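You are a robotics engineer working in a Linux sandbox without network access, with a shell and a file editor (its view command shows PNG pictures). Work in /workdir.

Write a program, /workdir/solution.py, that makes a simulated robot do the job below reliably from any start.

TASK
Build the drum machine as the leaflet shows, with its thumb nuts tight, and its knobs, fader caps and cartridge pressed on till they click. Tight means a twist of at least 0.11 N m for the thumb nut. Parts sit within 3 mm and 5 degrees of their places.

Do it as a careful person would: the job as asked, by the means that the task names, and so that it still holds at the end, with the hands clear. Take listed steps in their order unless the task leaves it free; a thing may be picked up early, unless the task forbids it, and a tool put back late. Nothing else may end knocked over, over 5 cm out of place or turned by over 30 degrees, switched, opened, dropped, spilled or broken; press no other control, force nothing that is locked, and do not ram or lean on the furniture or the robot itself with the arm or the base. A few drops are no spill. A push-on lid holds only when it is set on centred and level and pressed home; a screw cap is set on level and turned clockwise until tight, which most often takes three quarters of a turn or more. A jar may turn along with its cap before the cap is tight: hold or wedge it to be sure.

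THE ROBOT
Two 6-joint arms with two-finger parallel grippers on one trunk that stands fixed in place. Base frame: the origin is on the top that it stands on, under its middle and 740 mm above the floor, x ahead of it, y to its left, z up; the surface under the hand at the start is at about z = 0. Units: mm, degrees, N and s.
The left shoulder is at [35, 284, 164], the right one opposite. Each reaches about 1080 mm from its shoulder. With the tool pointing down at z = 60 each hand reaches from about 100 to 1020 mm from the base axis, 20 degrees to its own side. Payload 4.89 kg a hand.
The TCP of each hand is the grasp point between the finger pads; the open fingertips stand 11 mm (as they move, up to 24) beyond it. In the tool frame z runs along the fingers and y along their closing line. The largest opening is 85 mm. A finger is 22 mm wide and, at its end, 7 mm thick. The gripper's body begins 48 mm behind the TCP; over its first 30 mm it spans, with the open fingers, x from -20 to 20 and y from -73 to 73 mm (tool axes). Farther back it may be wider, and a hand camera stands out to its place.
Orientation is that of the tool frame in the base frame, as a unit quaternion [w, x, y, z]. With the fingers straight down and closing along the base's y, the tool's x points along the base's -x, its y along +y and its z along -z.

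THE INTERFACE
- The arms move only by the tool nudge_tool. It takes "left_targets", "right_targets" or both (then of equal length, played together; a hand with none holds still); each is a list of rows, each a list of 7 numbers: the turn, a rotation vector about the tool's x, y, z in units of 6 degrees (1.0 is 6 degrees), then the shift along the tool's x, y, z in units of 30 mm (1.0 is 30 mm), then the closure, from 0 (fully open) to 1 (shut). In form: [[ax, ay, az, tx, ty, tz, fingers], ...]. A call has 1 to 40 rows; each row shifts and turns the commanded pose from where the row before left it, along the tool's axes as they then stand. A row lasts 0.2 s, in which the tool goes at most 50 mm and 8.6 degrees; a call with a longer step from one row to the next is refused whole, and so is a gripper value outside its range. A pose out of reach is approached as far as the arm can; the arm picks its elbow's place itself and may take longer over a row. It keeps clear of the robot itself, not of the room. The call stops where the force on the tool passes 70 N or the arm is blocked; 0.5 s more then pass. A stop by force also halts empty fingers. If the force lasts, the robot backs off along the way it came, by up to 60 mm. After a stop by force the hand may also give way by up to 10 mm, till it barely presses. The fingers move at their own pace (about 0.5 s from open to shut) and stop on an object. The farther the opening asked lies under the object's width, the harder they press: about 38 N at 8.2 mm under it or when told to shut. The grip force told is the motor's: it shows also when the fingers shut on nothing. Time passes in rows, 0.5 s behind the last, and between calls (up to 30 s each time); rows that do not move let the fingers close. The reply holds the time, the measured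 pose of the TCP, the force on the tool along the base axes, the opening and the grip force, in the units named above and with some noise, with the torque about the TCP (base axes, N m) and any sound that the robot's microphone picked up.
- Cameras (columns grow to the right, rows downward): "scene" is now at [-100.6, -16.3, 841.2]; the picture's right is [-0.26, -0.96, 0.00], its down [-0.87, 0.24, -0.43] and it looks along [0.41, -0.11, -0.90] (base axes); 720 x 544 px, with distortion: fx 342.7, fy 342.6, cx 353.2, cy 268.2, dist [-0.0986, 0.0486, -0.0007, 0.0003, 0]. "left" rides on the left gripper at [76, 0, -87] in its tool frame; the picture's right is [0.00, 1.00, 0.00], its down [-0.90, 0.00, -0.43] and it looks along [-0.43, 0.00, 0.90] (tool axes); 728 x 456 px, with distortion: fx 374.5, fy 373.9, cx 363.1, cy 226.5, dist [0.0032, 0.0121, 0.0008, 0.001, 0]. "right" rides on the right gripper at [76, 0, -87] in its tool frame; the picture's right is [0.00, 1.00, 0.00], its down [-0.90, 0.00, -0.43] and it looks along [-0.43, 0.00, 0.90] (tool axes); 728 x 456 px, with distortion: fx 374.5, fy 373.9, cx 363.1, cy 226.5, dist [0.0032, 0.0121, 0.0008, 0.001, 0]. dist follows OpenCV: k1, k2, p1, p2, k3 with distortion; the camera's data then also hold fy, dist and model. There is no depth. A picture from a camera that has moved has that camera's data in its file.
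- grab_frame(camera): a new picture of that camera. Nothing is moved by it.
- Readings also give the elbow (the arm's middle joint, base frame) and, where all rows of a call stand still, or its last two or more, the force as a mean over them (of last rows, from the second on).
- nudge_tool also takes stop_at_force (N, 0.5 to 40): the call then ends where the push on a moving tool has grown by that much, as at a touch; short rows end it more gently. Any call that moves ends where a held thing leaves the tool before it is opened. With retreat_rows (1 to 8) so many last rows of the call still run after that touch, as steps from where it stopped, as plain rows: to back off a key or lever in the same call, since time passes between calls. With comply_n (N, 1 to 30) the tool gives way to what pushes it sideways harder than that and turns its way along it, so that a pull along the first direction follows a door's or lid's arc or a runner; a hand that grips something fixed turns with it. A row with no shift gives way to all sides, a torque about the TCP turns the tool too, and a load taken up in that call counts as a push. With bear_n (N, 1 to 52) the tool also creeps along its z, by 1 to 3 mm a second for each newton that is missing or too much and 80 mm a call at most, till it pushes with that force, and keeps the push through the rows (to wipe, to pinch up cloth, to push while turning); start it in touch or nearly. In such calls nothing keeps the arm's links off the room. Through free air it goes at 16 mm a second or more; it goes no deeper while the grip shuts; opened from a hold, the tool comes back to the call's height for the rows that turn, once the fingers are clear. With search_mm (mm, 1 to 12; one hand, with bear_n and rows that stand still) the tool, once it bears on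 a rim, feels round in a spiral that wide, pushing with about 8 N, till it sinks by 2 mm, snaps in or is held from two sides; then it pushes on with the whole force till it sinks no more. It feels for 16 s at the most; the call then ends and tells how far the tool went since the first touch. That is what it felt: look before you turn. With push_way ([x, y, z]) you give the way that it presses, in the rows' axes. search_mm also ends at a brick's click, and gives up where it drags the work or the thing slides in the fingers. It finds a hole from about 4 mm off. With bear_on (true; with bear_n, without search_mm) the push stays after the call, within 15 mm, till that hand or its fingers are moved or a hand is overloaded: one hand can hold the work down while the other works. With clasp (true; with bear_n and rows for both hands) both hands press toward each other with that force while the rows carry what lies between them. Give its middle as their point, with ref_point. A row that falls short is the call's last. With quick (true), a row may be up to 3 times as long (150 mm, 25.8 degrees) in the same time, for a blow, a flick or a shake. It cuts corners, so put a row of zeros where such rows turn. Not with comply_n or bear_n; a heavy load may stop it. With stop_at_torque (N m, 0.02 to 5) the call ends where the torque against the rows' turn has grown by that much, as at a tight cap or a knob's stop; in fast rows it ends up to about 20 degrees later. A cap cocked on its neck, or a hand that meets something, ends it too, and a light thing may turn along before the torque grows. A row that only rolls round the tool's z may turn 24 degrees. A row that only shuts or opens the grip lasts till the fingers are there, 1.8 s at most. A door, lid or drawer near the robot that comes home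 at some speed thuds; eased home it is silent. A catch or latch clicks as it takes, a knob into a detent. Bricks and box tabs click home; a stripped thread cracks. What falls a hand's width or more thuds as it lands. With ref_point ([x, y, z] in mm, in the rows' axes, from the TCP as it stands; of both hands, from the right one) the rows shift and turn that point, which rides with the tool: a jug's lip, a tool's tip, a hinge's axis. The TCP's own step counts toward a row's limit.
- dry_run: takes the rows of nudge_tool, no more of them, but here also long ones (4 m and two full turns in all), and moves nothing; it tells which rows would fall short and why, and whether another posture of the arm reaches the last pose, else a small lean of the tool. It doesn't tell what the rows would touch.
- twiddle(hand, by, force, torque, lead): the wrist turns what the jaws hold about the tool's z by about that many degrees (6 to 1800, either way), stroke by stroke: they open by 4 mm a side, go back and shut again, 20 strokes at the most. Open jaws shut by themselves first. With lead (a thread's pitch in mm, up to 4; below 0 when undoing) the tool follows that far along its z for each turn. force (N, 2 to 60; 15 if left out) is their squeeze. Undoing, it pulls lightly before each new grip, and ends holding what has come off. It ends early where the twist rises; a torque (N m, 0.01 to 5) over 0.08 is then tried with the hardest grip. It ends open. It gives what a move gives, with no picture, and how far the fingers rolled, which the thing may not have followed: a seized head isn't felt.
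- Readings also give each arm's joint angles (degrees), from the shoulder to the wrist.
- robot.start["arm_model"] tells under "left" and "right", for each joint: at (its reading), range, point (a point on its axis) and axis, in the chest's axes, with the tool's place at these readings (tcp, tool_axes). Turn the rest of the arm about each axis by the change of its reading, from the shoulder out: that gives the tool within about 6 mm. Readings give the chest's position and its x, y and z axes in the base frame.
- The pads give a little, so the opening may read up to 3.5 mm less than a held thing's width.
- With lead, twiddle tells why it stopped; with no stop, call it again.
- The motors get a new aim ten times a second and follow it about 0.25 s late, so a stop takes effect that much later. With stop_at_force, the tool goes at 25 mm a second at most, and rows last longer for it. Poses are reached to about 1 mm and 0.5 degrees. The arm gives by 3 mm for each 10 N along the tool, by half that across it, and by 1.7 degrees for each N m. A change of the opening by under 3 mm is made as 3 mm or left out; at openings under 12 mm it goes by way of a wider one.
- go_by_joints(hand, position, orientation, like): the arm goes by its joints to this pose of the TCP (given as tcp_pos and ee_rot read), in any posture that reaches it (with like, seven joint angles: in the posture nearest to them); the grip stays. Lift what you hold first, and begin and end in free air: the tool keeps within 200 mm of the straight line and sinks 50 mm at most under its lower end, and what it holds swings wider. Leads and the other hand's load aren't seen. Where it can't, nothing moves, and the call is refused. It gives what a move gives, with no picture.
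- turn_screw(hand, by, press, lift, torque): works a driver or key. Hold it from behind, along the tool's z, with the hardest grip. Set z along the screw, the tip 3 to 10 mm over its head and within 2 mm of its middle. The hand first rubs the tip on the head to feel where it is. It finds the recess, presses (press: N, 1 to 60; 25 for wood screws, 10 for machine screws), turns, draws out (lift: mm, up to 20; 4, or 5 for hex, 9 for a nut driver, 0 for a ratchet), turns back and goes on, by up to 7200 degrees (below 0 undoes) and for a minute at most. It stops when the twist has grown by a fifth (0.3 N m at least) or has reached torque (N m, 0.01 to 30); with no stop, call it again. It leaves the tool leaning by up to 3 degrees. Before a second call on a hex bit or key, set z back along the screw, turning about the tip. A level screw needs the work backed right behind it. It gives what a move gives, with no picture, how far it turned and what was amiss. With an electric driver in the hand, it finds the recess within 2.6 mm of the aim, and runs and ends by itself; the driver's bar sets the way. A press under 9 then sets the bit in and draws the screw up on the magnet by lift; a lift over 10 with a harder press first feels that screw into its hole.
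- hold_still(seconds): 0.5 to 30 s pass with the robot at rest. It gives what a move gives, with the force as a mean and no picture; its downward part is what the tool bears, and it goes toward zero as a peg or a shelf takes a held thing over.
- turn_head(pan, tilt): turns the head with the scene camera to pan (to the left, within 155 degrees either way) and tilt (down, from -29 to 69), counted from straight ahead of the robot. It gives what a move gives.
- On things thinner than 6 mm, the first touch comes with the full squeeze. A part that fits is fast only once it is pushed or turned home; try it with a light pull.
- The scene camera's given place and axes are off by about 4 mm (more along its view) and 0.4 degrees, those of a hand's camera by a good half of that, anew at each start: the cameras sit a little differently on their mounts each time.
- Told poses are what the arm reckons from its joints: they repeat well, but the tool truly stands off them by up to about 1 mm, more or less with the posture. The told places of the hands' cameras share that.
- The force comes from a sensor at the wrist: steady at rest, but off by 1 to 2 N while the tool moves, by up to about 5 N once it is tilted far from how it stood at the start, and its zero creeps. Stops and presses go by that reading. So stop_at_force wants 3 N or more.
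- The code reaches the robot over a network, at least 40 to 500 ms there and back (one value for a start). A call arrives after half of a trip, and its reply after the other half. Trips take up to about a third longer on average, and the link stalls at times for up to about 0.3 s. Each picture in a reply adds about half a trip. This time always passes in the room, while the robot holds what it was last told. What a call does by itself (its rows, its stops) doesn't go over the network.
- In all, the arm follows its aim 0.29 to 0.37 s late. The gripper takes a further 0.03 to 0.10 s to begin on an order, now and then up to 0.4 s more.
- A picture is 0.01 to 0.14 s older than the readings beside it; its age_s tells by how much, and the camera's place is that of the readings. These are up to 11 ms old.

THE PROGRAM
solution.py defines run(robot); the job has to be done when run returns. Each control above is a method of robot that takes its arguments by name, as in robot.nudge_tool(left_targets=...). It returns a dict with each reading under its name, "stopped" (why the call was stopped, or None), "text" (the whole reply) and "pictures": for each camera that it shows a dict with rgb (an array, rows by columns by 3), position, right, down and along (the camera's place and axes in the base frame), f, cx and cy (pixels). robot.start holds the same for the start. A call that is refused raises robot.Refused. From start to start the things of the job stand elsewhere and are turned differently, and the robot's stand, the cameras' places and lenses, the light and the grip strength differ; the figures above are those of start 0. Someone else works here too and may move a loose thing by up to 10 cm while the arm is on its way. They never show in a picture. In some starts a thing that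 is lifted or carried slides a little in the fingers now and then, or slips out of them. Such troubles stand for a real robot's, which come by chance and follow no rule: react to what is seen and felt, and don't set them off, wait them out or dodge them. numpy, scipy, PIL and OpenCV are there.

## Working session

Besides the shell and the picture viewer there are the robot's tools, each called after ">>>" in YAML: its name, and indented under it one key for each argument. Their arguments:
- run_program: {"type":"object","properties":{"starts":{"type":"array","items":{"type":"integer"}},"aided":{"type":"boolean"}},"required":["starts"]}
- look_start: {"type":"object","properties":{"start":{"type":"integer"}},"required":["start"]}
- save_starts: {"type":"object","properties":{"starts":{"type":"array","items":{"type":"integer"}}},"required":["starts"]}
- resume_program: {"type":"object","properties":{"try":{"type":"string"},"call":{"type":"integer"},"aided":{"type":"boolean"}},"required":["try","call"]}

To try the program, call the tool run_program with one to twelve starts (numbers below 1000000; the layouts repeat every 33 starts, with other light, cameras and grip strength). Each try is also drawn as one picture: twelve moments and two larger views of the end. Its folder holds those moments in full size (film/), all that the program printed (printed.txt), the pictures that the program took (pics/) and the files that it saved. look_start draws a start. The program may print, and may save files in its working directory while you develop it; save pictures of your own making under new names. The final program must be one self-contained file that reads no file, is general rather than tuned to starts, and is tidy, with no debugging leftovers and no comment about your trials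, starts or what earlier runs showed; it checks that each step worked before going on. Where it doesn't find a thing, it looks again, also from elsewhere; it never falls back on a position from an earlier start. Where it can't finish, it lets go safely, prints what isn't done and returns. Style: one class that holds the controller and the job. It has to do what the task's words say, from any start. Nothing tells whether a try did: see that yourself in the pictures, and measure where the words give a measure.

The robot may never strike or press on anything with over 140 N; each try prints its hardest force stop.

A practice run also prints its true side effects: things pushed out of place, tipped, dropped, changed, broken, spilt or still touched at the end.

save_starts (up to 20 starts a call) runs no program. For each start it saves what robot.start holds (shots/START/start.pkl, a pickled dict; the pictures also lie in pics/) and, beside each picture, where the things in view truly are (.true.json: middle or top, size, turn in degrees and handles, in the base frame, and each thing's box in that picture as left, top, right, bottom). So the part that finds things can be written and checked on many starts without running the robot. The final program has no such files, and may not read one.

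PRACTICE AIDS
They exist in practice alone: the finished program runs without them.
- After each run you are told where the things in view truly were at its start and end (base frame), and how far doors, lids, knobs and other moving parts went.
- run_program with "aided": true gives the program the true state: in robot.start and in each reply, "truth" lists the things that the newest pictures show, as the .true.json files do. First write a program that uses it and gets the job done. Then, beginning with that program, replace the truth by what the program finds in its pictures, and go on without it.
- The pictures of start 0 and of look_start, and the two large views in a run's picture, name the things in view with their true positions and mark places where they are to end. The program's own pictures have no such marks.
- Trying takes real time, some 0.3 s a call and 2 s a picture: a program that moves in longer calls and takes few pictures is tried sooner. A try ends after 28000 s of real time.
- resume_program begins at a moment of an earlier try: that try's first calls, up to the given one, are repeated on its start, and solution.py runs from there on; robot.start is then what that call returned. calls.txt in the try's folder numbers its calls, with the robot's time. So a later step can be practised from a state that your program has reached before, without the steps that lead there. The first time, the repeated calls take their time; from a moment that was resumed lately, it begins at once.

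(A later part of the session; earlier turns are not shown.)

```bash
cd /workdir && cat src/g_job.py
```

```text
    # ------------------------------------------------------------ carrying a part

    def plan_part(self, part, seat):
        """A plan that takes the part to its seat or, where that is better, first to a free spot on the table."""
        room, kind = self.room(without=part), part.kind
        goals, idle = [(goal, 0) for goal in alike(kind, self.case @ seat)], self.parked()

        def direct(part):
            if kind == "nut":
                return (plan_carry(part, upright_grips(kind, [0]), goals, room, idle, (0, 40, 80, 120, 160))
                        or plan_carry(part, upright_grips(kind, [0]), goals, room, idle, (0, 40)))
            return plan_carry(part, upright_grips(kind), goals, room, idle)

        if lean(part.pose) > 30:
            return plan_standing_up(part, room, idle)
        plan = direct(part)
        if plan is not None:
            plan.seat = inverse(self.case) @ plan.goal
        if plan is None or plan.cost > 20:
            grips = upright_grips(kind) + (upright_grips(kind, back=5) if beside_base(part.pose) else [])
            relay = plan_carry(part, grips, set_down_poses(kind, free_spots(room)), room, idle)
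            onward = relay and direct(SimpleNamespace(pose=relay.goal, blind=[]))
            if onward:
                relay.cost += onward.cost + 15
                return cheapest([plan, relay])
        return plan

    def take(self, plan):
        """Looks at the part from close by and picks it up; tells whether it is in the hand."""
        hand, part, opening = plan.hand, plan.part, plan.width + 12
        before, above = part.pose, at_height(stand_off(part.pose @ plan.grip), CARRY)
        part.seen = False
        if self.travel(hand, above, opening, [before @ plan.grip]):
            self.take_stock(self.look(hand))
        if part.seen:
            pick, (distance, angle) = part.pose @ plan.grip, apart(before, part.pose)
            if distance > 8 or angle > 15 or pose_cost(hand, pick, opening, self.room(part)) > plan.pick_cost + 15:
                return False
            self.pick_up(plan)
        part.blind.append(apply(above, MOUNT[:3, 3]))
        if self.held is not None or len(part.blind) > 3:
            self.forget(part)
        return self.held is not None

    def pick_up(self, plan):
        """Goes down to the part from above it and lifts it, unless it is fast on the machine."""
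        hand, pick = plan.hand, plan.part.pose @ plan.grip
        off = stand_off(pick)
        if self.move(hand, [at_height(off, CARRY - 25)]) and self.feel(hand, off) and (off is pick or self.feel(hand, pick)):
            on_machine = (self.floor_at(plan.part.pose[:3, 3]) or 0) > PANEL_THICKNESS
            if self.grasp(plan, plan.part.pose) and on_machine and not self.feel(hand, raised(self.aim[hand], 10), 4):
                self.let_go(plan)
        if off is not pick:
            self.move(hand, [at_height(off, self.aim[hand][2, 3] + 20)], step=10.0)
        self.rise(hand)

    def forget(self, part):
        self.loose = [other for other in self.loose if other is not part]

    def grasp(self, plan, pose):
        """Shuts the fingers on the thing at this pose; opens them again if it is not between them."""
        opening = self.opening[plan.hand]
        plan.grip = inverse(pose) @ self.tool(plan.hand)
        plan.grip[:3, 3] -= plan.grip[:3, 1] * (plan.grip[:3, 1] @ plan.grip[:3, 3])
        self.grip(plan.hand, 0)
        self.held = plan
        if not self.holds(plan):
            self.grip(plan.hand, opening)
        return self.held is not None

    def holds(self, plan):
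        if not -plan.play < self.width(plan.hand) - plan.width < 2:
            self.held = None
        return self.held is not None

    def let_go(self, plan):
        self.grip(plan.hand, plan.width + 6)
        self.held = None

    def bring(self, plan, goal):
        """Carries the held part to above goal; tells whether it got there."""
        pose = goal @ plan.grip
        arrived = self.holds(plan) and self.travel(plan.hand, at_height(pose, CARRY), then=[pose])
        return self.holds(plan) and arrived

    def set_down(self, plan, goal=None):
        """Sets the held part on the table, at goal or else where it can; tells whether it was not lost on the way."""
        hand, part = plan.hand, plan.part
        for _ in range(4):
            if goal is None:
                room = self.room()
                goal = min((pose for pose, _ in tipped_poses(part.kind, free_spots(room), plan.grip, (0, -90, 90, 180))),
                           key=lambda pose: pose_cost(hand, pose @ plan.grip, plan.width + 6, room))
            pose = goal @ plan.grip
            if self.bring(plan, goal) and self.move(hand, [raised(pose, 65)]):
                self.feel(hand, raised(pose, -1), slack=4)
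            held, down = self.holds(plan), self.tool(hand)[2, 3] < pose[2, 3] + 9
            if held and down:
                self.let_go(plan)
                part.pose, part.scale, part.blind = goal if lean(goal) > 45 else levelled(goal), 0.0, []
                self.loose.append(part)
            self.rise(hand)
            if down or not held:
                return held
            self.clutter |= stamp(placed(goal, SHAPES[part.kind])) > 0
            goal = None
        raise RuntimeError(f"the {part.colour} {part.kind} could not be set down")

    def recover(self, kind, colour, point):
        """Finds a part that has gone astray near a point and stands it on the table; tells whether that worked."""
        for _ in range(8):
            part = self.find_fallen(kind, colour, point)
            if part is None:
                break
            if part.pose[2, 2] > 0.9 and corners_of(kind, part.pose)[:, 2].min() < 4 and self.floor_at(part.pose[:3, 3]) == 0:
                part.pose = levelled(part.pose)
                self.loose.append(part)
                return True
            plan = plan_standing_up(part, self.room(), self.parked())
            if plan is None:
                break
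            pick = part.pose @ plan.grip
            if self.travel(plan.hand, at_height(stand_off(pick), CARRY), plan.width + 12, [pick]):
                self.pick_up(plan)
            if self.held is not None:
                self.set_down(plan, plan.goal)
                self.forget(part)
            point = self.aim[plan.hand][:2, 3]
        return False

    # ------------------------------------------------------------ fitting a part

    def hover(self, plan):
        """Brings the held part over its seat and measures the case from there; tells whether that worked."""
        hand = plan.hand
        for _ in range(3):
            before = self.case
            if not self.bring(plan, before @ plan.seat):
                break
            held = placed(self.tool(hand) @ inverse(plan.grip), SHAPES[plan.part.kind])
            if self.find_case(self.look(hand), held) and max(apart(before, self.case)) < 6:
                return True
            if not self.case_seen:
                self.rise(hand, 300)
                self.find_case(self.look(hand))
            if not self.case_seen or pose_cost(hand, self.case @ plan.seat @ plan.grip, plan.width + 6, self.room()) > 150:
                break
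        return False

    def bear(self, hand, force, **options):
        """Presses straight down."""
        way = [float(value) for value in -self.aim[hand][2, :3]]
        self.move(hand, [self.aim[hand]] * 5, bear_n=force, push_way=way, **options)

    def insert(self, plan):
        """Feels the held part into its fit; tells whether it went in."""
        hand, rule, goal = plan.hand, KINDS[plan.part.kind], self.case @ plan.seat @ plan.grip

        def height():
            return self.tool(hand)[2, 3] - goal[2, 3] - rule.rest

        self.sounds = ""
        self.move(hand, [at_height(goal, CARRY - 20)])
        if not self.line_up(hand, raised(goal, rule.rim + 12)):
            return False
        self.feel(hand, raised(self.aim[hand], -rule.rim - 15), 5, slack=rule.rest + 6)
        if not self.holds(plan) or (height() < 2.5 and not rule.snaps):
            return self.holds(plan)
        self.bear(hand, 25 if rule.snaps else 8, search_mm=3)
        sank = "snap" in self.sounds or "two sides" in (self.reading["stopped"] or "")
        return self.holds(plan) and (sank or height() < (7 if plan.part.kind == "pad" else 2.5))

    def twiddle(self, hand, turns, **options):
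        """Turns a nut clockwise, or back, for as many strokes as one call takes; gives by how many turns."""
        self.listen(self.robot.twiddle(hand=hand, by=360 * turns, lead=float(np.copysign(PITCH, turns)), **options))
        self.aim[hand], self.opening[hand] = self.tool(hand), self.width(hand)
        return abs(float(self.reading.get("fingers rolled", 0))) / 360

    def screw_down(self, plan):
        """Turns the nut on its stud till it is tight; where the fingers slip, a lower twist that is enough will do."""
        hand, turns = plan.hand, 0.0
        self.line_up(hand, at_height(self.tool(hand), (self.case @ plan.seat @ plan.grip)[2, 3] + KINDS["nut"].rest))
        for limit, torque in ((7.2, 0.2), (8.0, 0.16), (8.8, 0.14)):
            while turns < limit - 0.1:
                turns += max(0.3, self.twiddle(hand, min(5.0, limit - turns), torque=torque))
                if "torque asked" in (self.reading["stopped"] or ""):
                    return True
        return False

    def touch_top(self, plan):
        """Sets the shut fingertips on the part and gives how far its top stands over where it belongs."""
        hand, top = plan.hand, length_of(plan.part.kind)
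        pose = self.aim[hand].copy()
        pose[:3, 3] = apply(self.case @ plan.seat, [0, 0, top]) - tip_reach(0) * pose[:3, 2]
        pose = raised(pose, 11 * np.sin(np.radians(lean(pose))))
        self.move(hand, [at_height(self.aim[hand], pose[2, 3] + 22), raised(pose, 20)], step=15.0)
        self.grip(hand, 0)
        self.feel(hand, raised(pose, -6), 4, slack=8)
        return self.tool(hand)[2, 3] - pose[2, 3]

    def make_fast(self, plan):
        """Lets go of the part and screws or presses it home; gives whether it is home, and how high it stands."""
        kind = plan.part.kind
        self.let_go(plan)
        tight = kind != "nut" or self.screw_down(plan)
        self.let_go(plan)
        excess = self.touch_top(plan)
        if KINDS[kind].snaps and -3 < excess < 9 and (excess > 1 or "snap" not in self.sounds):
            self.bear(plan.hand, 32)
            excess = self.touch_top(plan)
        return tight and -3 < excess < 2, excess

    def take_off(self, plan, excess):
        """Takes a part that is not home off its fit again; tells whether it is in the hand."""
        hand, pose = plan.hand, raised(self.case @ plan.seat, max(excess, 0))
        self.move(hand, [raised(self.aim[hand], 10)])
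        self.travel(hand, at_height(pose @ plan.grip, CARRY), plan.width + 10)
        if self.line_up(hand, pose @ plan.grip) and self.grasp(plan, pose) and plan.part.kind == "nut":
            turns = max(excess, 0) / PITCH
            while turns < 7.5:
                turns += max(0.3, self.twiddle(hand, max(-5.0, turns - 7.6), force=25))
            self.grip(hand, 0)
        self.move(hand, [raised(self.aim[hand], 25)], step=5.0)
        return self.holds(plan)

    def put_on(self, plan):
        """Takes the held part to its seat on the machine and makes it fast; tells whether that worked."""
        for _ in range(3):
            if not self.hover(plan):
                break
            if self.insert(plan):
                home, excess = self.make_fast(plan)
                if home:
                    self.rise(plan.hand)
                    self.fitted.append(SimpleNamespace(kind=plan.part.kind, colour=plan.part.colour, pose=plan.seat))
                    return True
                self.take_off(plan, excess)
            self.rise(plan.hand)
        if self.holds(plan):
            self.set_down(plan)
        return False

    def fit_part(self, kind, colour, seat):
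        def known():
            return [part for part in self.loose if (part.kind, part.colour) == (kind, colour)]

        def best_plan():
            return (cheapest(self.plan_part(part, seat) for part in known() if lean(part.pose) < 30)
                    or cheapest(self.plan_part(part, seat) for part in known() if lean(part.pose) >= 30))

        last, vain_searches = [], 0
        for _ in range(14):
            self.locate_case()
            plan = self.search(best_plan, [part.pose[:2, 3] for part in known()] + last)
            if plan is None:
                vain_searches += 1
                for part in known():
                    self.forget(part)
                if vain_searches > 2 or not self.recover(kind, colour, (last or [self.case[:2, 3]])[0]):
                    raise RuntimeError(f"no {colour} {kind} was found that a hand can carry")
                continue
            taken = self.take(plan)
            if taken and plan.seat is not None and self.put_on(plan):
                return
            astray = taken and (plan.seat is not None or not self.set_down(plan, plan.goal))
            last = [self.aim[plan.hand][:2, 3]]
            if astray:
                self.forget(plan.part)
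                self.recover(kind, colour, last[0])
        raise RuntimeError(f"the {colour} {kind} did not go on")

    # ------------------------------------------------------------ the panel

    def find_panel(self, view):
        """Measures the loose panel in a view; tells whether that worked."""
        tipping = 0.2 if self.panel[2, 3] < 10 else 2.0
        fit = refind(view, PANEL_EDGES, self.panel, [3, 3, 1.5, tipping, tipping, 1]) or find_loose_panel(view)
        self.panel = fit.pose if fit else None
        return fit is not None

    def panel_in_hand(self, plan):
        """Measures how the held panel hangs in the hand; gives its pose, or None."""
        view = self.look(plan.hand)
        fit = find_held_panel(view, plan.grip)
        if not self.holds(plan) or fit is None:
            return None
        plan.grip = plan.grip @ inverse(fit.pose) @ view.tool
        return view.tool @ inverse(plan.grip)

    def take_panel(self, plan):
        """Measures the case, then the panel, and lifts the panel; tells whether it hangs well in the hand."""
        hand, case, panel = plan.hand, self.case, self.panel
        if panel[2, 3] < 10 and not (self.travel(hand, at_height(case @ plan.grip, CARRY), 30)
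                                     and self.find_case(self.look(hand)) and max(apart(case, self.case)) < 8):
            return False
        if not (self.travel(hand, at_height(panel @ plan.pick, CARRY), 30, [pose @ plan.grip for pose in plan.way])
                and self.find_panel(self.look(hand)) and max(apart(panel, self.panel)) < 8):
            return False
        plan.start = levelled(self.panel) if panel[2, 3] < 10 else self.panel
        self.make_way(hand, [pose @ plan.grip for pose in plan.way], map(panel_body, plan.way))
        self.move(hand, [at_height(plan.start @ plan.pick, CARRY - 15)])
        if self.line_up(hand, raised(plan.start @ plan.pick, 6)):
            self.grip(hand, 15)
            self.feel(hand, raised(self.aim[hand], -12), 4, slack=8)
            self.grip(hand, 0)
            self.held = plan
        if self.holds(plan):
            self.move(hand, [raised(self.aim[hand], 25), plan.way[0] @ plan.grip], **GENTLY)
            pose = self.panel_in_hand(plan)
            if pose is not None and lean(pose) < 8:
                return True
        self.put_panel_back(plan)
        return False

    def put_panel_back(self, plan):
        """Lowers the panel, if it is held, to where it was taken from, and lifts the hand off it."""
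        if self.holds(plan):
            self.feel(plan.hand, raised(plan.start @ plan.grip, -1), slack=4)
        self.grip(plan.hand, 30)
        self.held = None
        self.rise(plan.hand)

    def lay_panel(self, plan):
        """Carries the panel to the case and lowers it over the pads and shafts; tells whether it lies home."""
        hand, seat = plan.hand, at_height(levelled(self.case), self.case[2, 3] + PANEL_SEAT)
        way = plan.way[:-1] + [at_height(seat, PANEL_CARRY)] * 2
        hangs = all(self.move(hand, [pose @ plan.grip for pose in way[first:first + 5]], **GENTLY)
                    and self.panel_in_hand(plan) is not None for first in range(0, len(way), 5))
        for x, y, yaw in ((0, 0, 0), (0, 0, 0), (0, 1, 0), (0, -1, 0), (1, 0, 0), (-1, 0, 0), (0, 0, 0.4), (0, 0, -0.4)):
            if not hangs:
                break
            self.line_up(hand, seat @ flat(x, y, yaw, 21) @ plan.grip)
            self.feel(hand, raised(self.aim[hand], -25), slack=7, step=2.0)
            pose = self.panel_in_hand(plan)
            if pose is not None and np.abs(apply(inverse(seat) @ pose, PANEL_BLOCKS[0][:4])[:, 2]).max() < 5:
                self.grip(hand, 19)
                self.held, self.panel = None, pose
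                self.rise(hand)
                self.panel_on = self.find_panel(self.look(hand)) and max(apart(seat, self.panel)) < 3
                return self.panel_on
            self.move(hand, [at_height(self.aim[hand], PANEL_CARRY + plan.grip[2, 3])], **GENTLY)
            hangs = self.panel_in_hand(plan) is not None
        if self.holds(plan):
            self.move(hand, [raised(self.aim[hand], 80)], **GENTLY)
            self.turn_back(hand, [raised(pose @ plan.grip, 80) for pose in way], **GENTLY)
        else:
            self.panel = None
        self.put_panel_back(plan)
        return False

    def fit_panel(self):
        def best_plan():
            if self.panel is None:
                return None
            return plan_panel(self.panel, raised(self.case, PANEL_SEAT), self.room(without=self.panel))

        for attempt in range(10):
            self.locate_case()
            plan = self.search(best_plan)
            if plan is None:
                raise RuntimeError("the panel was not found where a hand can carry it")
            if plan.cost > 20 and attempt == 0:
                self.scout("right", 300, max(self.panel[1, 3], table_end(self.bare) + 150), -90)
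            elif self.take_panel(plan) and self.lay_panel(plan):
                self.bare |= spread_out(stamp(placed(plan.start, PANEL_BLOCKS)), 10) > 0
                return
        raise RuntimeError("the panel did not go on")

    # ------------------------------------------------------------ the job

    def survey(self):
        for hand in HANDS:
            back = self.aim[hand].copy()
            back[0, 3], back[2, 3] = min(back[0, 3], 420), 380
            self.move(hand, [back], 0)
        for place in SURVEY:
            self.scout(*place)
        self.locate_case()
        self.clutter = other_work(self.bare, self.blocks())
        for hand in HANDS[::-1]:
            self.calibrate(hand)

    def steps(self):
        yield "survey", self.survey
        for (x, colour), y in itertools.product(zip(COLUMNS, COLOURS), WELL_ROWS):
            yield f"{colour} pad", functools.partial(self.fit_part, "pad", colour, shift(x, y, BOARD))
        yield "panel", self.fit_panel
        for x, y in STUDS:
            yield "thumb nut", functools.partial(self.fit_part, "nut", "yellow", shift(x, y, 37))
        for x, colour in zip(COLUMNS, COLOURS):
            yield f"{colour} knob", functools.partial(self.fit_part, "knob", colour, shift(x, POT_ROW, 38))
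        for x, y in LEVERS:
            yield "fader cap", functools.partial(self.fit_part, "cap", "black", flat(x, y, 90, 38))
        yield "cartridge", functools.partial(self.fit_part, "cartridge", "orange", shift(*SOCKET, 12.7))

    def clear_away(self):
        """Lowers what is still held till it rests, lets go of it and lifts both hands clear."""
        if self.held is not None:
            self.feel(self.held.hand, at_height(self.aim[self.held.hand], 0))
            self.let_go(self.held)
        for hand in HANDS:
            self.rise(hand, 260)

    def build(self):
        steps = list(self.steps())
        try:
            while steps:
                steps[0][1]()
                del steps[0]
        except (RuntimeError, self.robot.Refused) as trouble:
            print(f"Stopped: {trouble}. Not done: {', '.join(name for name, _ in steps)}.")
        else:
            print("The drum machine is built.")
        self.clear_away()


def run(robot):
    DrumMachineBuilder(robot).build()
```

```bash
cd /workdir && cat src/f_robot.py
```

```text
# ---------------------------------------------------------------- the controller and the job

SURVEY = (("right", 400, -270, 0), ("right", 330, -560, -90), ("right", 250, -190, 180),
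          ("left", 400, 140, 0), ("left", 250, 150, 180))
SEARCH = (("right", 440, -40, 0), ("left", 440, 120, 40), ("right", 430, -400, -30), ("left", 380, 300, 0),
          ("right", 330, -120, 90), ("left", 300, 60, -90), ("right", 300, -700, -90), ("left", 240, 20, 0),
          ("right", 240, -120, 0), ("right", 400, -560, 0))


class DrumMachineBuilder:
    """Drives the two arms and builds the drum machine."""

    def __init__(self, robot):
        self.robot, self.reading, self.sounds = robot, robot.start, ""
        self.aim = {hand: self.tool(hand) for hand in HANDS}
        self.opening = dict.fromkeys(HANDS, 85.0)
        self.mount, self.wood = dict.fromkeys(HANDS, MOUNT), {}
        self.bare, self.clutter = np.zeros(MAP_SIZE, bool), np.zeros(MAP_SIZE, bool)
        self.case = self.panel = self.held = None
        self.case_seen = self.panel_on = False
        self.loose, self.fitted = [], []

    # ------------------------------------------------------------ moving

    def tool(self, hand):
        w, x, y, z = self.reading[hand + "_ee_rot"]
        pose = shift(*self.reading[hand + "_tcp_pos"])
        pose[:3, :3] = Rotation.from_quat([x, y, z, w]).as_matrix()
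        return pose

    def width(self, hand):
        return self.reading[hand + "_width"]

    def listen(self, reading):
        self.reading = reading
        self.sounds += str(reading.get("heard", ""))

    def move(self, hand, poses, opening=None, step=45.0, angle=8.0, **options):
        """Moves through the poses and tells whether the hand got to the last one unhindered."""
        if opening is not None:
            self.opening[hand] = opening
        steps = steps_along(self.aim[hand], poses, step, angle) or [self.aim[hand]]
        for first in range(0, len(steps), 39):
            path = [self.aim[hand], *steps[first:first + 39]]
            rows = [row_between(a, b, self.opening[hand]) for a, b in zip(path, path[1:] + path[-1:])]
            self.listen(self.robot.nudge_tool(**{hand + "_targets": rows}, **options))
            if not (self.reading["stopped"] or options or self.is_at(hand, path[-1], 2)):
                self.listen(self.robot.nudge_tool(**{hand + "_targets": rows[-1:] * 2}))
            if self.reading["stopped"] or "bear_n" in options or not self.is_at(hand, path[-1], 4):
                self.aim[hand] = self.tool(hand)
                return False
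            self.aim[hand] = path[-1]
        return True

    def is_at(self, hand, pose, tolerance):
        return max(apart(pose, self.tool(hand))) < tolerance

    def grip(self, hand, opening):
        self.move(hand, [], opening)

    def feel(self, hand, goal, force=6.0, slack=0.0, step=5.0):
        """Goes slowly toward goal and tells whether it got there without a touch.

        A stop further than slack from the goal counts only if it comes again at the same place."""
        force += lean(goal) / 25
        left = np.inf
        for _ in range(4):
            if self.move(hand, [goal], step=step, angle=2.0, stop_at_force=force):
                return True
            before, left = left, apart(goal, self.aim[hand])[0]
            if left < slack or before - left < 1.5:
                break
        return False

    def line_up(self, hand, goal):
        """Goes to goal by feel and takes out the sideways error that the joints leave."""
        if not self.feel(hand, goal):
            return False
        for _ in range(3):
            error = (goal - self.tool(hand))[:2, 3]
            if np.linalg.norm(error) < 0.25:
                break
            self.move(hand, [shift(*0.8 * error) @ self.aim[hand]])
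        return True

    def rise(self, hand, height=CARRY):
        if self.aim[hand][2, 3] < height - 1:
            self.move(hand, [raised(self.aim[hand], 6), at_height(self.aim[hand], height)], step=25.0)

    def parked(self):
        return [hand for hand in HANDS if self.aim[hand][2, 3] > 500]

    def make_way(self, hand, poses, loads=()):
        """Parks the other arm where it is clear of this one at these poses, and of what it carries."""
        other = other_hand(hand)
        body = np.vstack([body_at(hand, [pose for pose in poses if arm_joints(hand, pose) is not None]), *loads])
        merits = [min(gap(body, parked), 40) + 15 * (apart(self.aim[other], park)[0] < 10)
                  for park, parked in zip(PARKS[other], PARKED_BODIES[other])]
        park = PARKS[other][int(np.argmax(merits))]
        if apart(self.aim[other], park)[0] >= 10:
            self.rise(other)
            self.fly(other, park)

    def turn_back(self, hand, way, **pace):
        """Goes back along a way from where the hand has come to a stop on it."""
        self.move(hand, way[:max(nearest_on(way, self.aim[hand]), 1)][::-1], **pace)

    def fly(self, hand, goal, opening=None):
        """Goes through the air to goal and tells whether it got there with what it holds; if hindered, it turns back."""
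        other, held = other_hand(hand), self.width(hand) if opening is None else 0.0
        way = way_through_air(hand, self.aim[hand], goal, self.room(), body_at(other, [self.aim[other]]))
        arrived = self.move(hand, way[1:], opening)
        if not (arrived or self.reading["stopped"]):
            arrived = self.move(hand, way[min(nearest_on(way, self.aim[hand]) + 1, len(way) - 1):])
        if self.width(hand) < held - 4:
            return False
        if not arrived:
            self.turn_back(hand, way)
        return arrived

    def travel(self, hand, goal, opening=None, then=()):
        """Takes the hand to goal, with the other arm out of its way; then lists poses that it is to reach from there."""
        self.make_way(hand, [goal, at_height(goal, 280), *then, *(route(hand, self.aim[hand], goal) or [])])
        if not self.fly(hand, goal, opening):
            return False
        error = inverse(goal) @ self.tool(hand)
        self.aim[hand] = nudged(goal, 0.5 * np.r_[error[:3, 3], rotvec(error)])
        return True

    # ------------------------------------------------------------ seeing

    def look(self, hand):
        picture = self.robot.grab_frame(camera=hand)["pictures"][hand]
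        tool = told_pose(picture) @ inverse(MOUNT)
        tool[:3, 3] = self.reading[hand + "_tcp_pos"]
        view = make_view(picture, tool @ self.mount[hand])
        view.tool, view.hidden = tool, covered(view, placed(tool, hand_blocks(self.width(hand))))
        self.wood[hand] = weigh_colours(view, self.wood.get(hand))
        return view

    def fitted_blocks(self):
        return [corners for part in self.fitted for corners in placed(part.pose, SHAPES[part.kind])]

    def blocks(self, without=None, parts=True):
        """The known things as blocks, but for the one that is to be taken."""
        things = [(part, part_blocks(part)) for part in self.loose if parts]
        things += [] if self.case is None else [(self.case, placed(self.case, CASE_BLOCKS + self.fitted_blocks()))]
        things += [] if self.panel is None else [(self.panel, placed(self.panel, PANEL_BLOCKS))]
        return [corners for thing, blocks in things for corners in blocks if thing is not without]

    def room(self, without=None):
        return map_room(self.bare, self.clutter, self.blocks(without), self.blocks())

    def parts_in(self, view):
        """The parts that a view shows on the table, clear of the machine and of the other kit."""
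        unit_blocks = self.blocks(parts=False)
        behind = covered(view, unit_blocks, 0)
        return [part for part in find_parts(view) if part.merit > 0.45 and sample(behind, [part.pixel]).item() < 0.5
                and sample(stamp(unit_blocks) + self.clutter, cells(part.pose[None, :3, 3]), 1).item() == 0]

    def take_stock(self, view):
        """Brings the map and the list of loose parts up to date with a view."""
        bare = bare_table(view)
        self.bare |= bare
        for part in self.loose:
            part.seen = False
        for found in self.parts_in(view):
            near = [part for part in self.loose if part.colour == found.colour and not part.seen
                    and apart(part.pose, found.pose)[0] < 20]
            if not near:
                found.blind = []
                self.loose.append(found)
            part = near[0] if near else found
            if found.scale > 0.8 * part.scale or apart(part.pose, found.pose)[0] > 5 or found.kind != part.kind:
                vars(part).update(vars(found), pose=nearest_alike(found.kind, found.pose, part.pose))
            part.seen = True
        self.loose = [part for part in self.loose if part.seen or sample(
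            bare, cells(apply(part.pose, block(3, 3, 5, 9)))).mean() < 0.8]

    def scout(self, hand, x, y, yaw):
        """Looks over the table from on high."""
        if not self.travel(hand, flat(x, y, yaw, 330) @ DOWN, 0):
            return
        view = self.look(hand)
        if not self.case_seen:
            self.find_case(view)
        if not self.panel_on:
            panel = find_loose_panel(view)
            self.panel = panel.pose if panel else self.panel
        self.take_stock(view)

    def lookouts(self, near):
        """Places to look from: first over the points in near, then all the others, the nearer ones first."""
        def distance(place):
            return min((np.linalg.norm(apply(flat(*place[1:]), [110, 0, 0])[:2] - point) for point in near), default=0)

        close = [("left" if y > 100 else "right", np.clip(x - 110, 250, 400), y, 0) for x, y in near]
        for hand, x, y, yaw in close + sorted(SEARCH + SURVEY, key=distance):
            yield hand, x, max(y, table_end(self.bare) + 150), yaw

    def search(self, find, near=()):
        """Looks from one place after another till find() gives something; gives that, or None."""
        for place in self.lookouts(near):
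            found = find()
            if found:
                return found
            self.scout(*place)
        return find()

    def locate_case(self):
        if not self.search(lambda: self.case_seen):
            raise RuntimeError("the case was not found")

    def find_case(self, view, held=()):
        """Measures the case, or the panel on it, in a view; tells whether that worked."""
        edges, height = (PANEL_EDGES, PANEL_SEAT) if self.panel_on else (CASE_EDGES, 0.0)
        fit = None
        if self.case is not None:
            hidden = view.hidden | covered(view, placed(self.case, self.fitted_blocks()) + list(held))
            fit = refind(view, edges, raised(levelled(self.case), height), [3, 3, 1.5, 0.2, 0.2, 1], hidden)
        fit = fit or find_unit(view, edges, height + PANEL_THICKNESS if self.panel_on else 24, height)
        self.case_seen = fit is not None
        if self.case_seen:
            self.case = raised(fit.pose, -height)
            self.panel = fit.pose if self.panel_on else self.panel
        return self.case_seen

    def calibrate(self, hand):
        """Finds how the hand's camera sits on it, from views of the case from four sides."""
        room, sightings = self.room(), []
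        poses = [min((self.case @ flat(x, y, yaw, 170) @ DOWN for x in (0, -60, 60, -110, 110) for y in (0, 40)),
                     key=lambda pose: pose_cost(hand, pose, 0, room)) for yaw in (20, 110, 200, 290)]
        poses = [pose for pose in poses if pose_cost(hand, pose, 0, room) < 60]
        for pose in sorted(poses, key=lambda pose: arm_joints(hand, pose)[5]):
            if self.travel(hand, pose, 0):
                view = self.look(hand)
                if self.find_case(view):
                    sightings.append((view.tool, inverse(view.pose) @ self.case))
                self.take_stock(view)
        if sightings:
            self.mount[hand] = fit_mount(sightings)

    # ------------------------------------------------------------ looking for a part that has fallen

    def without_known(self, view, colour):
        """The view with all that is known to have this colour hidden."""
        blocks = [corners for part in self.loose if part.colour == colour for corners in placed(part.pose, SHAPES[part.kind])]
        blocks += [corners for part in self.fitted if part.colour == colour
                   for corners in placed(self.case @ part.pose, SHAPES[part.kind])]
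        blocks += [] if self.panel is None else placed(self.panel, PANEL_MARKS.get(colour, []))
        blocks += [] if self.panel_on else placed(self.case, CASE_MARKS.get(colour, []))
        view.hidden |= covered(view, blocks)
        board = covered(view, placed(self.case, CASE_BLOCKS[:1]), 0) & (paint_of(view, "green") > 0.42)
        if colour == "green" and not self.panel_on and board.any():
            view.hidden |= board & (view.light < np.median(view.light[board]) + 0.25)
        return view

    def floor_at(self, spot):
        """The height of the table, the board or the panel under a spot; None off the table and by the other kit."""
        tops = [(self.case, PANEL_SEAT + PANEL_THICKNESS if self.panel_on else BOARD), (self.panel, PANEL_THICKNESS)]
        for pose, top in tops:
            if pose is not None and (np.abs(apply(inverse(pose), spot)[:2]) < (150, 85)).all():
                return top
        open_table = (spread_out(self.bare.astype(np.uint8), 24) > 0) & ~self.clutter
        return 0.0 if sample(open_table, cells([spot])).item() > 0.5 else None

    def odd_spots(self, view, kind, colour):
        """Where a view shows patches that could be a part of this kind and that nothing known explains."""
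        spots = []
        for blob in blobs(self.without_known(view, colour), colour, 3):
            on_machine, on_table = (on_level(view, blob.middle, z)[0] for z in (45, 9))
            spot = on_machine if (self.floor_at(on_machine) or 0) > PANEL_THICKNESS else on_table
            floor = self.floor_at(spot)
            if floor is not None and (floor or blob.bare > 0.15) and is_about_as_large(blob, kind, scale_at(view, spot)):
                spots.append(spot)
        return spots

    def views_round(self, spot):
        """Close views of a spot from up to three sides, by the hand that gets there best."""
        room = self.room()

        def best_pose(hand, side):
            poses = [(flat(*spot[:2], side + swing, z) @ shift(-135) @ turn(z=slant) @ shift(76) @ DOWN,
                      0.3 * (abs(swing) + z - CARRY))
                     for swing, slant, z in itertools.product((0, -30, 30), (-70, -35, 35, 70), (CARRY, 230))]
            return min(((min(100, cost + pose_cost(hand, pose, 0, room)), pose) for pose, cost in poses),
                       key=lambda pair: pair[0])

        options = {hand: [best_pose(hand, side) for side in (0, 120, 240)] for hand in HANDS}
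        hand = min(HANDS, key=lambda hand: sum(cost for cost, _ in options[hand]))
        poses = sorted((pose for cost, pose in options[hand] if cost < 80), key=lambda pose: arm_joints(hand, pose)[5])
        return [self.look(hand) for pose in poses if self.travel(hand, pose, 0)]

    def inspect(self, kind, colour, spot):
        """The part at a spot, however it lies, as measured from several sides; or None."""
        sights = [sight(self.without_known(view, colour), kind, colour, spot) for view in self.views_round(spot)]
        sights = [seen for seen in sights if seen is not None]
        if len(sights) < 2:
            return None
        pose, misfit = fit_fallen(sights, kind, spot, self.floor_at(spot))
        floor, low = self.floor_at(corners_of(kind, pose).mean(0)), corners_of(kind, pose)[:, 2].min()
        if floor is None or not -6 < low - floor < 20 or misfit > 0.2 + 0.05 * length_of(kind):
            return None
        return SimpleNamespace(kind=kind, colour=colour, pose=pose, scale=0.0, blind=[])

    def find_fallen(self, kind, colour, point):
        """A part of this kind that is not among the known ones, sought first near a point; or None."""
        tried = []
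        for hand, x, y, yaw in self.lookouts([point]):
            if not self.travel(hand, flat(x, y, yaw, 330) @ DOWN, 0):
                continue
            view = self.look(hand)
            self.find_case(view)
            for spot in sorted(self.odd_spots(view, kind, colour), key=lambda spot: np.linalg.norm(spot[:2] - point)):
                if all(np.linalg.norm(spot[:2] - other[:2]) > 15 for other in tried):
                    tried.append(spot)
                    part = self.inspect(kind, colour, spot)
                    if part is not None:
                        return part
        return None
```

```bash
cd /workdir && cat src/e_room.py
```

```text
# ---------------------------------------------------------------- the room, as a map of heights

CELL, MAP_CORNER, MAP_SIZE = 2.0, np.array([-160.0, -1100.0]), (880, 480)
MAP_POINTS = np.dstack([*np.meshgrid(MAP_CORNER[0] + CELL * np.arange(MAP_SIZE[1]),
                                     MAP_CORNER[1] + CELL * np.arange(MAP_SIZE[0])), np.zeros(MAP_SIZE)])
PANEL_BLOCKS = [block(145, 85, 0, PANEL_THICKNESS)] + HANDLES
CASE_BLOCKS = ([block(155, 85, 0, 19)] + [block(155, 2, 0, 34, y=y) for y in (-83, 83)]
               + [block(5, 85, 0, 34, x) for x in (-150, 150)] + [drum(3, 19, 50, x, y, 8) for x, y in STUDS]
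               + [drum(3, 19, 50, x, POT_ROW, 8) for x in COLUMNS] + [block(1.5, 4, 19, 49, x, y) for x, y in LEVERS])
HOLDER_BLOCK = block(40, 27, 0, 16)


def cells(points):
    return (np.asarray(points)[..., :2] - MAP_CORNER) / CELL


def bare_table(view):
    """The cells of the map that this view shows as bare table."""
    pixels = project(view, MAP_POINTS[::2, ::2])
    sure = cv2.erode(view.table.astype(np.uint8), np.ones((3, 3), np.uint8))
    return cv2.resize(sample(sure, pixels), MAP_SIZE[::-1], interpolation=cv2.INTER_NEAREST) > 0.9


def stamp(blocks):
    heights = np.zeros(MAP_SIZE, np.float32)
    for corners in sorted(blocks, key=lambda corners: corners[:, 2].max()):
        hull = cv2.convexHull(np.round(cells(corners) * 16).astype(np.int32))
        cv2.fillConvexPoly(heights, hull, float(corners[:, 2].max()), shift=4)
    return heights


def spread_out(heights, margin):
    size = 2 * int(margin / CELL) + 1
    return cv2.dilate(heights, cv2.getStructuringElement(cv2.MORPH_ELLIPSE, (size, size)))


def unexplained(bare, known_blocks):
    """The cells before the robot that are neither bare table nor under a known thing."""
    x, y = MAP_POINTS[..., 0], MAP_POINTS[..., 1]
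    by_robot = (x < 130) | (np.hypot(x - ARM_BASE[0], np.abs(y) + ARM_BASE[1]) < 130)
    return (~bare & ~by_robot & (spread_out(stamp(known_blocks), 10) == 0)).astype(np.uint8)


def other_work(bare, known_blocks):
    """The cells taken by the other kit on the left: its rack is of the table's wood, and shows as close-set specks."""
    x, y = MAP_POINTS[..., 0], MAP_POINTS[..., 1]
    specks = unexplained(bare, known_blocks) * ((230 < x) & (x < 490) & (y > 100))
    joined = cv2.morphologyEx(large_patches(specks, 3), cv2.MORPH_CLOSE, np.ones((27, 27), np.uint8))
    return np.maximum.accumulate(joined & spread_out(large_patches(joined, 25), 16), axis=0) > 0


def table_end(bare):
    """The least y up to which the table has been seen; a wall may stand right beyond it."""
    return MAP_POINTS[np.argmax(bare.sum(1) > 20), 0, 1]


def map_room(bare, clutter, blocks, known_blocks):
    """Heights, without and with a margin. What is neither table nor known may rise steeply away from the robot."""
    x, y = MAP_POINTS[..., 0], MAP_POINTS[..., 1]
    unknown = large_patches(unexplained(bare, known_blocks), 19) > 0
    run = x - np.maximum.accumulate(np.where(unknown, -1e3, x), axis=1)
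    heights = np.max([stamp(blocks), unknown * np.minimum(10 + 1.7 * run, 280), 115 * clutter,
                      1000 * (y < table_end(bare) - 4)], 0).astype(np.float32)
    return SimpleNamespace(tight=heights, wide=spread_out(heights, 6))


def filled(blocks, count=5):
    """Points along all the edges and diagonals of these blocks."""
    along = np.linspace(0, 1, count)[:, None]
    return np.unique(np.vstack([a + along * (b - a) for corners in blocks
                                for a, b in itertools.combinations(corners, 2)]).round(1), axis=0)


@functools.cache
def hand_points(opening):
    body = [drum(42, z, z - 20, count=16) for z in (-75, -115, -155, -195, -235)] + [drum(55, -270, -300, count=16)]
    return np.vstack([filled(hand_blocks(opening) + [block(25, 24, -118, -72, 80)])] + body)


def arm_points(hand, pose):
    """Points a little under the wrist and the forearm."""
    joints = arm_joints(hand, pose)
    if joints is None:
        return np.empty((0, 3))
    links = capsules(hand, joints)[5:8, None, None]
    axis = links[..., :3] + np.linspace(0, 1, 4)[:, None, None] * (links[..., 3:6] - links[..., :3])
    return (axis + links[..., 6:] * np.vstack([-UP, ring_edges(0, 0, -0.7, 0.7, 6)[:, :3]]) - 15 * UP).reshape(-1, 3)


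def bulk(hand, pose, opening):
    return np.vstack([apply(pose, hand_points(opening)), arm_points(hand, pose)])


def crowding(room, points):
    """The cost of bringing these points down to where they are."""
    spots, z = cells(points)[:, None], points[:, 2]
    tight, wide = sample(room.tight, spots, 280)[:, 0], sample(room.wide, spots, 280)[:, 0]
    return 6 * max(0.0, (tight - z).max()) + 0.5 * np.clip((wide + 6 * (z > 25) - z).max(), 0, 120)


# ---------------------------------------------------------------- ways through the air

CARRY = 140.0
PARK_JOINTS = [[pan, -25, 65, 40, 90, pan] for pan in (25, -10, 55, -45)] + [[130, -5, 40, 35, 90, 130]]
PARKS = {hand: [as_right(hand, arm_links(joints).tool) for joints in PARK_JOINTS] for hand in HANDS}
PARKED_BODIES = {hand: [body_at(hand, [pose]) for pose in PARKS[hand]] for hand in HANDS}


def other_hand(hand):
    return HANDS[1 - HANDS.index(hand)]


def reach_cost(hand, poses, margin=2):
    """The cost of these poses for the arm, with the other one parked as best it can be and at least margin away."""
    own = min(own_clearance(hand, pose) for pose in poses)
    if own < 2:
        return np.inf
    body = body_at(hand, poses)
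    other = max(gap(body, parked) for parked in PARKED_BODIES[other_hand(hand)])
    return max(0.0, 25 - own) + max(0.0, 20 - other) + 2 * max(0.0, 8 - other) if other >= margin else np.inf


def clearance(hand, pose, other):
    """The room between the arm and the rest of the robot, of which other is the other arm."""
    own = own_clearance(hand, pose)
    return min(own, gap(body_at(hand, [pose]), other)) if own > -100 else own


def leg_through_air(hand, start, goal, room, other):
    """Poses from start to goal: straight if that is clear, else swung about the arm's base, else higher."""
    swung = route(hand, start, goal)
    if swung is None:
        return [goal]
    along = np.linspace(0, 1, len(swung) + 1)[1:]
    straight = start[:3, 3] + along[:, None] * (goal[:3, 3] - start[:3, 3])
    best = None
    for rise, swing in itertools.product((0, 70), (0, 0.5, 1, 1.5, -0.5)):
        poses = [shift(*(1 - swing) * (point - pose[:3, 3])) @ raised(pose, rise * min(1, 4 * np.sin(np.pi * t)))
                 for pose, point, t in zip(swung, straight, along)]
        cost = max((3 * max(0, 15 - clearance(hand, pose, other)) + crowding(room, bulk(hand, pose, 30) - 35 * UP)
                    for pose in poses[:-1]), default=0)
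        if best is None or cost < best[0] - 3:
            best = cost, poses
        if cost < 3:
            break
    return best[1]


def way_through_air(hand, start, goal, room, other):
    """Poses from start to goal, both included, that leave or reach the lower of the two straight from above."""
    low, high = sorted((start, goal), key=lambda pose: pose[2, 3])
    stops = []
    if high[2, 3] - low[2, 3] > 100:
        stops += [at_height(low, z) for z in (280, 240, 200, 170)
                  if z > low[2, 3] and clearance(hand, at_height(low, z), other) > 0][:1]
        stops += PARKS[hand][:1] if high[0, 3] < 0 else []
    stops = [start, *(stops if low is start else stops[::-1]), goal]
    return [start] + [pose for a, b in zip(stops, stops[1:]) for pose in leg_through_air(hand, a, b, room, other)]


def free_spots(room):
    """A few roomy places on the table that both hands reach."""
    x, y = MAP_POINTS[..., 0], MAP_POINTS[..., 1]
    merit = np.minimum(CELL * cv2.distanceTransform((room.tight == 0).astype(np.uint8), cv2.DIST_L2, 5), 70)
    merit -= 0.03 * np.hypot(x - 330, y) + np.maximum(np.abs(x - 330) - 130, 0) + np.maximum(np.abs(y) - 200, 0)
    spots = []
    for _ in range(4):
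        spots.append(MAP_POINTS[np.unravel_index(merit.argmax(), MAP_SIZE)][:2])
        merit -= 25 * (np.hypot(x - spots[-1][0], y - spots[-1][1]) < 70)
    return spots


# ---------------------------------------------------------------- grips and fits
# For each kind: its width across each axis that it can be taken by, the height of the point to hold, how far the
# fingertips go past that point and how near they may come to its foot, the step of turn that leaves it alike, and
# how high over its seat it meets the rim of its fit and where it comes to rest without force.

KINDS = {"pad": SimpleNamespace(widths={0: 28}, middle=24, past=6, foot=13, period=90, rim=5, rest=0, snaps=False),
         "nut": SimpleNamespace(widths={0: 20}, middle=11, past=3, foot=3, period=20, rim=13, rest=5, snaps=False),
         "knob": SimpleNamespace(widths={0: 20}, middle=11, past=5, foot=5, period=20, rim=12, rest=1.6, snaps=True),
         "cap": SimpleNamespace(widths={0: 24, 1: 14}, middle=8, past=4, foot=3, period=180, rim=11, rest=1.2, snaps=True),
         "cartridge": SimpleNamespace(widths={1: 10}, middle=37, past=6, foot=28, period=180, rim=24, rest=3, snaps=True)}


def alike(kind, pose):
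    """The poses in which a part of this kind has the same shape."""
    return [pose @ turn(z=yaw) for yaw in range(0, 360, KINDS[kind].period)]


def nearest_alike(kind, pose, other):
    if lean(pose) > 30:
        return pose
    if kind in ("knob", "nut"):
        return pose @ turn(z=heading(inverse(pose) @ other))
    return min(alike(kind, pose), key=lambda twin: apart(twin, other)[1])


def grip_at(pose, width, cost, play=4):
    """A way to hold a part: the tool's pose in its frame, its width there, a cost, and by how much it may be narrower."""
    return SimpleNamespace(pose=pose, width=width, cost=cost, play=play)


def upright_grips(kind, tilts=(0, -12, 12, -24, 24, -36), back=0.0):
    """The ways to hold a standing part, so far back from its axis."""
    rule, grips = KINDS[kind], []
    for tilt, (axis, width), yaw in itertools.product(tilts, rule.widths.items(), range(0, 360, rule.period)):
        angle = np.radians(abs(tilt))
        past = min(rule.past, (rule.middle - rule.foot - 11 * np.sin(angle)) / np.cos(angle))
        pose = (flat(0, 0, yaw + 90 * (1 - axis), rule.middle) @ shift(back * np.sign(tilt)) @ DOWN @ turn(y=tilt)
                @ shift(z=past - tip_reach(width)))
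        grips.append(grip_at(pose, width, 0.7 * abs(tilt) + back))
    return grips


def tumbled_grips(kind, pose, slants=(0, -15, 15, -25, 25)):
    """The ways to hold a part that does not stand on its foot, with the fingers closing level and across its axis."""
    floor, level = corners_of(kind, pose)[:, 2].min(), np.degrees(np.arctan2(-pose[2, 0], pose[2, 1]))
    grips = []
    for yaw in level + np.arange(0, 360, 60) if YAW_PERIOD[kind] == 1 else range(0, 360, 90):
        frame = flat(0, 0, yaw + 90, max(11, KINDS[kind].middle - 6)) @ DOWN
        x, y, z, height = (pose @ frame)[2]
        width = round(np.ptp(corners_of(kind) @ frame[:3, 1]))
        for slant in slants if abs(y) < 0.4 else ():
            tool = frame @ turn(y=np.degrees(np.arctan2(-x, -z)) + slant)
            angle = np.radians(lean(pose @ tool))
            past = min(5.0, (height - floor - 2 - 11 * np.sin(angle)) / np.cos(angle))
            grips.append(grip_at(tool @ shift(z=past - tip_reach(width)), width, 0.2 * abs(slant) + 30 * abs(y), 6))
    return grips


def rough_grips(part):
    """The ways to take a part from above just as it lies, across whatever it offers."""
    grips = []
    for yaw, back in itertools.product(range(0, 360, 15), (0, -5, 5)):
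        frame = inverse(part.pose) @ turn(z=yaw) @ DOWN
        corners = corners_of(part.kind, inverse(frame))
        (x, y, z), width = (corners.max(0) + corners.min(0)) / 2, round(np.ptp(corners[:, 1]))
        pose = frame @ shift(x + back, y, min(z + 6, corners[:, 2].max() - 2) - tip_reach(width))
        grips.append(grip_at(pose, width, width + abs(back), width / 2))
    return grips


def set_down_poses(kind, spots, attitude=STANDING, cost=0.0):
    """Poses on the table in which a part has this attitude, each with the cost."""
    low = corners_of(kind, attitude)[:, 2].min()
    return [(flat(*spot, yaw, -low) @ attitude, cost) for spot in spots for yaw in range(0, 360, 30)]


def tipped_poses(kind, spots, grip, tips):
    """Poses on the table, tipped by these angles about the line along which the fingers close."""
    return [(pose, cost) for tip in tips
            for pose, cost in set_down_poses(kind, spots, turn(*tip * grip[:3, 1]), 0.03 * (abs(tip) % 90) ** 2)
            if (pose @ grip)[2, 2] < -0.2]


def placed(pose, blocks):
    return [apply(pose, corners) for corners in blocks]


def part_blocks(part):
    with_holder = part.kind == "cartridge" and lean(part.pose) < 30 and part.pose[2, 3] < 10
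    return placed(part.pose, SHAPES[part.kind] + ([HOLDER_BLOCK] if with_holder else []))


def beside_base(pose):
    return np.hypot(pose[0, 3] - ARM_BASE[0], abs(pose[1, 3]) + ARM_BASE[1]) < 145


def stand_off(pose):
    """The pose down to which the hand is lowered on its way to this one; beside an arm's base it closes in aslant."""
    return pose @ shift(z=-25) if beside_base(pose) else pose


def pose_cost(hand, pose, opening, room):
    """The cost of lowering the hand from the carrying height to this pose."""
    cost, off = crowding(room, bulk(hand, pose, opening)), stand_off(pose)
    poses, margin = [pose, at_height(off, CARRY)], 2
    if beside_base(pose):
        cost = max(cost, crowding(room, bulk(hand, off, opening)))
        poses, margin = poses + [off, at_height(off, 70), at_height(off, 105)], -6
    return cost + reach_cost(hand, poses, margin) if cost < 200 else np.inf


def plan_carry(part, grips, goals, room, idle=(), sweep=(0,)):
    """The cheapest hand, grip and goal for carrying a part, or None. At the goal the hand must roll through sweep."""
    costs, best = {}, None

    def cost_at(hand, pose, opening):
        key = hand, opening, (pose.round(2) + 0.0).tobytes()
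        if key not in costs:
            costs[key] = pose_cost(hand, pose, opening, room)
        return costs[key]

    for grip, hand in itertools.product(grips, HANDS):
        pick = part.pose @ grip.pose
        eye = apply(at_height(stand_off(pick), CARRY), MOUNT[:3, 3])
        fixed = grip.cost + 4 * (hand in idle) + sum(max(0.0, 70 - np.linalg.norm(eye - spot)) for spot in part.blind)
        if best is not None and fixed >= best.cost:
            continue
        pick_cost = cost_at(hand, pick, grip.width + 12)
        for goal, goal_cost in goals:
            cost, limit = fixed + pick_cost + goal_cost, 150 if best is None else best.cost
            if cost < limit:
                cost += max(cost_at(hand, goal @ grip.pose @ turn(z=roll), grip.width + 6) for roll in sweep)
            if cost < limit:
                cost += 0.02 * abs(arm_joints(hand, pick)[5] - arm_joints(hand, goal @ grip.pose)[5])
            if cost < limit:
                best = SimpleNamespace(part=part, hand=hand, grip=grip.pose, width=grip.width, play=grip.play,
                                       goal=goal, cost=cost, pick_cost=pick_cost, seat=None)
    return best


def cheapest(plans):
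    return min((plan for plan in plans if plan is not None), key=lambda plan: plan.cost, default=None)


def with_onward_costs(kind, goals, room, extra):
    """The goals, at which a part does not stand yet, with the cost of taking it there to stand it up."""
    def onward(pose):
        return min((pose_cost(hand, pose @ grip.pose, grip.width + 12, room)
                    for grip in tumbled_grips(kind, pose, (-15, 15)) for hand in HANDS
                    if grip.pose[2, 2] < 0 < grip.pose[2, 0]), default=0)

    return [(pose, cost + extra + onward(pose)) for pose, cost in goals]


def plan_standing_up(part, room, idle):
    """A plan that stands a part on a free spot or, failing that, lays it on its side or at least in the open; or None."""
    kind, spots = part.kind, free_spots(room)
    if part.pose[2, 2] > 0.96:
        grips, plan = [], plan_carry(part, upright_grips(kind), set_down_poses(kind, spots), room, idle)
    else:
        grips = tumbled_grips(kind, part.pose)
        plan = cheapest(plan_carry(part, [grip], tipped_poses(kind, spots, grip.pose, (0, -10, 10, -20, 20)), room, idle)
                        for grip in grips)
    if plan is not None and plan.cost < 30:
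        return plan
    for grip in grips:
        goals = with_onward_costs(kind, tipped_poses(kind, spots[:2], grip.pose, (-90, 90, -105, 105)), room, 20)
        plan = cheapest([plan, plan_carry(part, [grip], goals, room, idle)])
    if plan is not None and plan.cost < 60:
        return plan
    goals = with_onward_costs(kind, set_down_poses(kind, spots[:2], shift(*-part.pose[:3, 3]) @ part.pose), room, 30)
    return cheapest([plan, plan_carry(part, rough_grips(part), goals, room, idle)])


# ---------------------------------------------------------------- carrying the panel
# Held at a handle's corner, with the bar and the whole of one leg between the fingers, the panel hangs from one hand.
# It sags by a few degrees till the leg's foot lies against one finger and the bar against the other.

PANEL_CARRY, HANDLE_WIDTH, GENTLY = 85.0, 9.5, {"step": 10.0, "angle": 2.0}
PANEL_GRIPS = [SimpleNamespace(pick=flat(131 * x, 22 * y, yaw, 27.5) @ DOWN,
                               hang=shift(131.8 * x, 22 * y, 27.8) @ turn(y=4.3 * x, z=-1.5 * x * y) @ turn(z=yaw) @ DOWN)
               for x in (-1, 1) for y in (-1, 1) for yaw in (90, 270)]
PANEL_POINTS = frame_edges(0, 0, -10, 145, 85, pitch=15)[:, :3]
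PANEL_CAPSULES = np.array([[-145, y, 0, 145, y, 0, 4] for y in (-83, 0, 83)]
                          + [[x, -half, z, x, half, z, 5] for side in (-1, 1)
                             for x, half, z in ((side * 143, 85, 0), (side * 131, 30, 31))], float)


def panel_ways(start, end):
    """Ways for the panel through the air: either way round, turning early or late, and more or less far out."""
    spin, t = wrap(heading(end) - heading(start)), np.linspace(0, 1, 15)[:, None]
    for aside in ((0, 0), (20, 25), (45, 0)):
        a, b = start[:2, 3] + aside, end[:2, 3]
        bends = [((a + b) / 2 + [out, 0], abs(out)) for out in (0, 80, 160, 260, -80)] + [([b[0] + 120, a[1]], 200)]
        for angle, (bend, detour), (first, last) in itertools.product((spin, spin - np.copysign(360, spin)), bends,
                                                                      ((0, 1), (0, 0.6), (0.4, 1), (0.25, 0.75))):
            spots = (1 - t) ** 2 * a + 2 * t * (1 - t) * bend + t ** 2 * b
            yaws = heading(start) + angle * np.clip((t[:, 0] - first) / (last - first), 0, 1)
            yield (0.01 * (abs(angle) + detour) + 0.1 * sum(aside),
                   [flat(*spot, yaw, PANEL_CARRY) for spot, yaw in zip(spots, yaws)])


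def panel_body(pose):
    return np.hstack([apply(pose, PANEL_CAPSULES[:, :6].reshape(-1, 3)).reshape(-1, 6), PANEL_CAPSULES[:, 6:]])


def panel_way_cost(hand, grip, way, room):
    """The cost of a way for the arm that holds the panel by this grip."""
    gaps, roll, bodies = [], None, []
    for pose in way:
        own = own_clearance(hand, pose @ grip)
        if own < 2:
            return np.inf
        joints = arm_joints(hand, pose @ grip)
        if roll is not None and abs(joints[5] - roll) > 90:
            return np.inf
        arm, plate, roll = capsules(hand, joints), panel_body(pose), joints[5]
        gaps.append(min(own, gap(plate, np.vstack([arm[7:], MAST]))) + 10)
        bodies += [arm, plate]
    gaps.append(max(gap(np.vstack(bodies), parked) for parked in PARKED_BODIES[other_hand(hand)]))
    if min(gaps) <= 5:
        return np.inf
    return sum(max(0.0, 35 - free) for free in gaps) + max(crowding(room, bulk(hand, pose @ grip, 30)) for pose in way)


def plan_panel(start, end, room):
    """The cheapest hand, grip and way for taking the panel from start to end, or None."""
    ways = sorted(((cost + max(crowding(room, apply(pose, PANEL_POINTS)) for pose in way), way)
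                   for cost, way in panel_ways(start, end)), key=lambda pair: pair[0])
    best = None
    for hand, grip in itertools.product(HANDS, PANEL_GRIPS):
        ends = pose_cost(hand, start @ grip.pick, 30, room) + reach_cost(hand, [end @ grip.hang])
        for cost, way in ways:
            if ends + cost >= (best.cost if best else 300):
                break
            cost += ends + panel_way_cost(hand, grip.hang, way, room)
            if cost < (best.cost if best else 300):
                best = SimpleNamespace(hand=hand, pick=grip.pick, grip=grip.hang, way=way, width=HANDLE_WIDTH, play=4,
                                       cost=cost)
    return best
```

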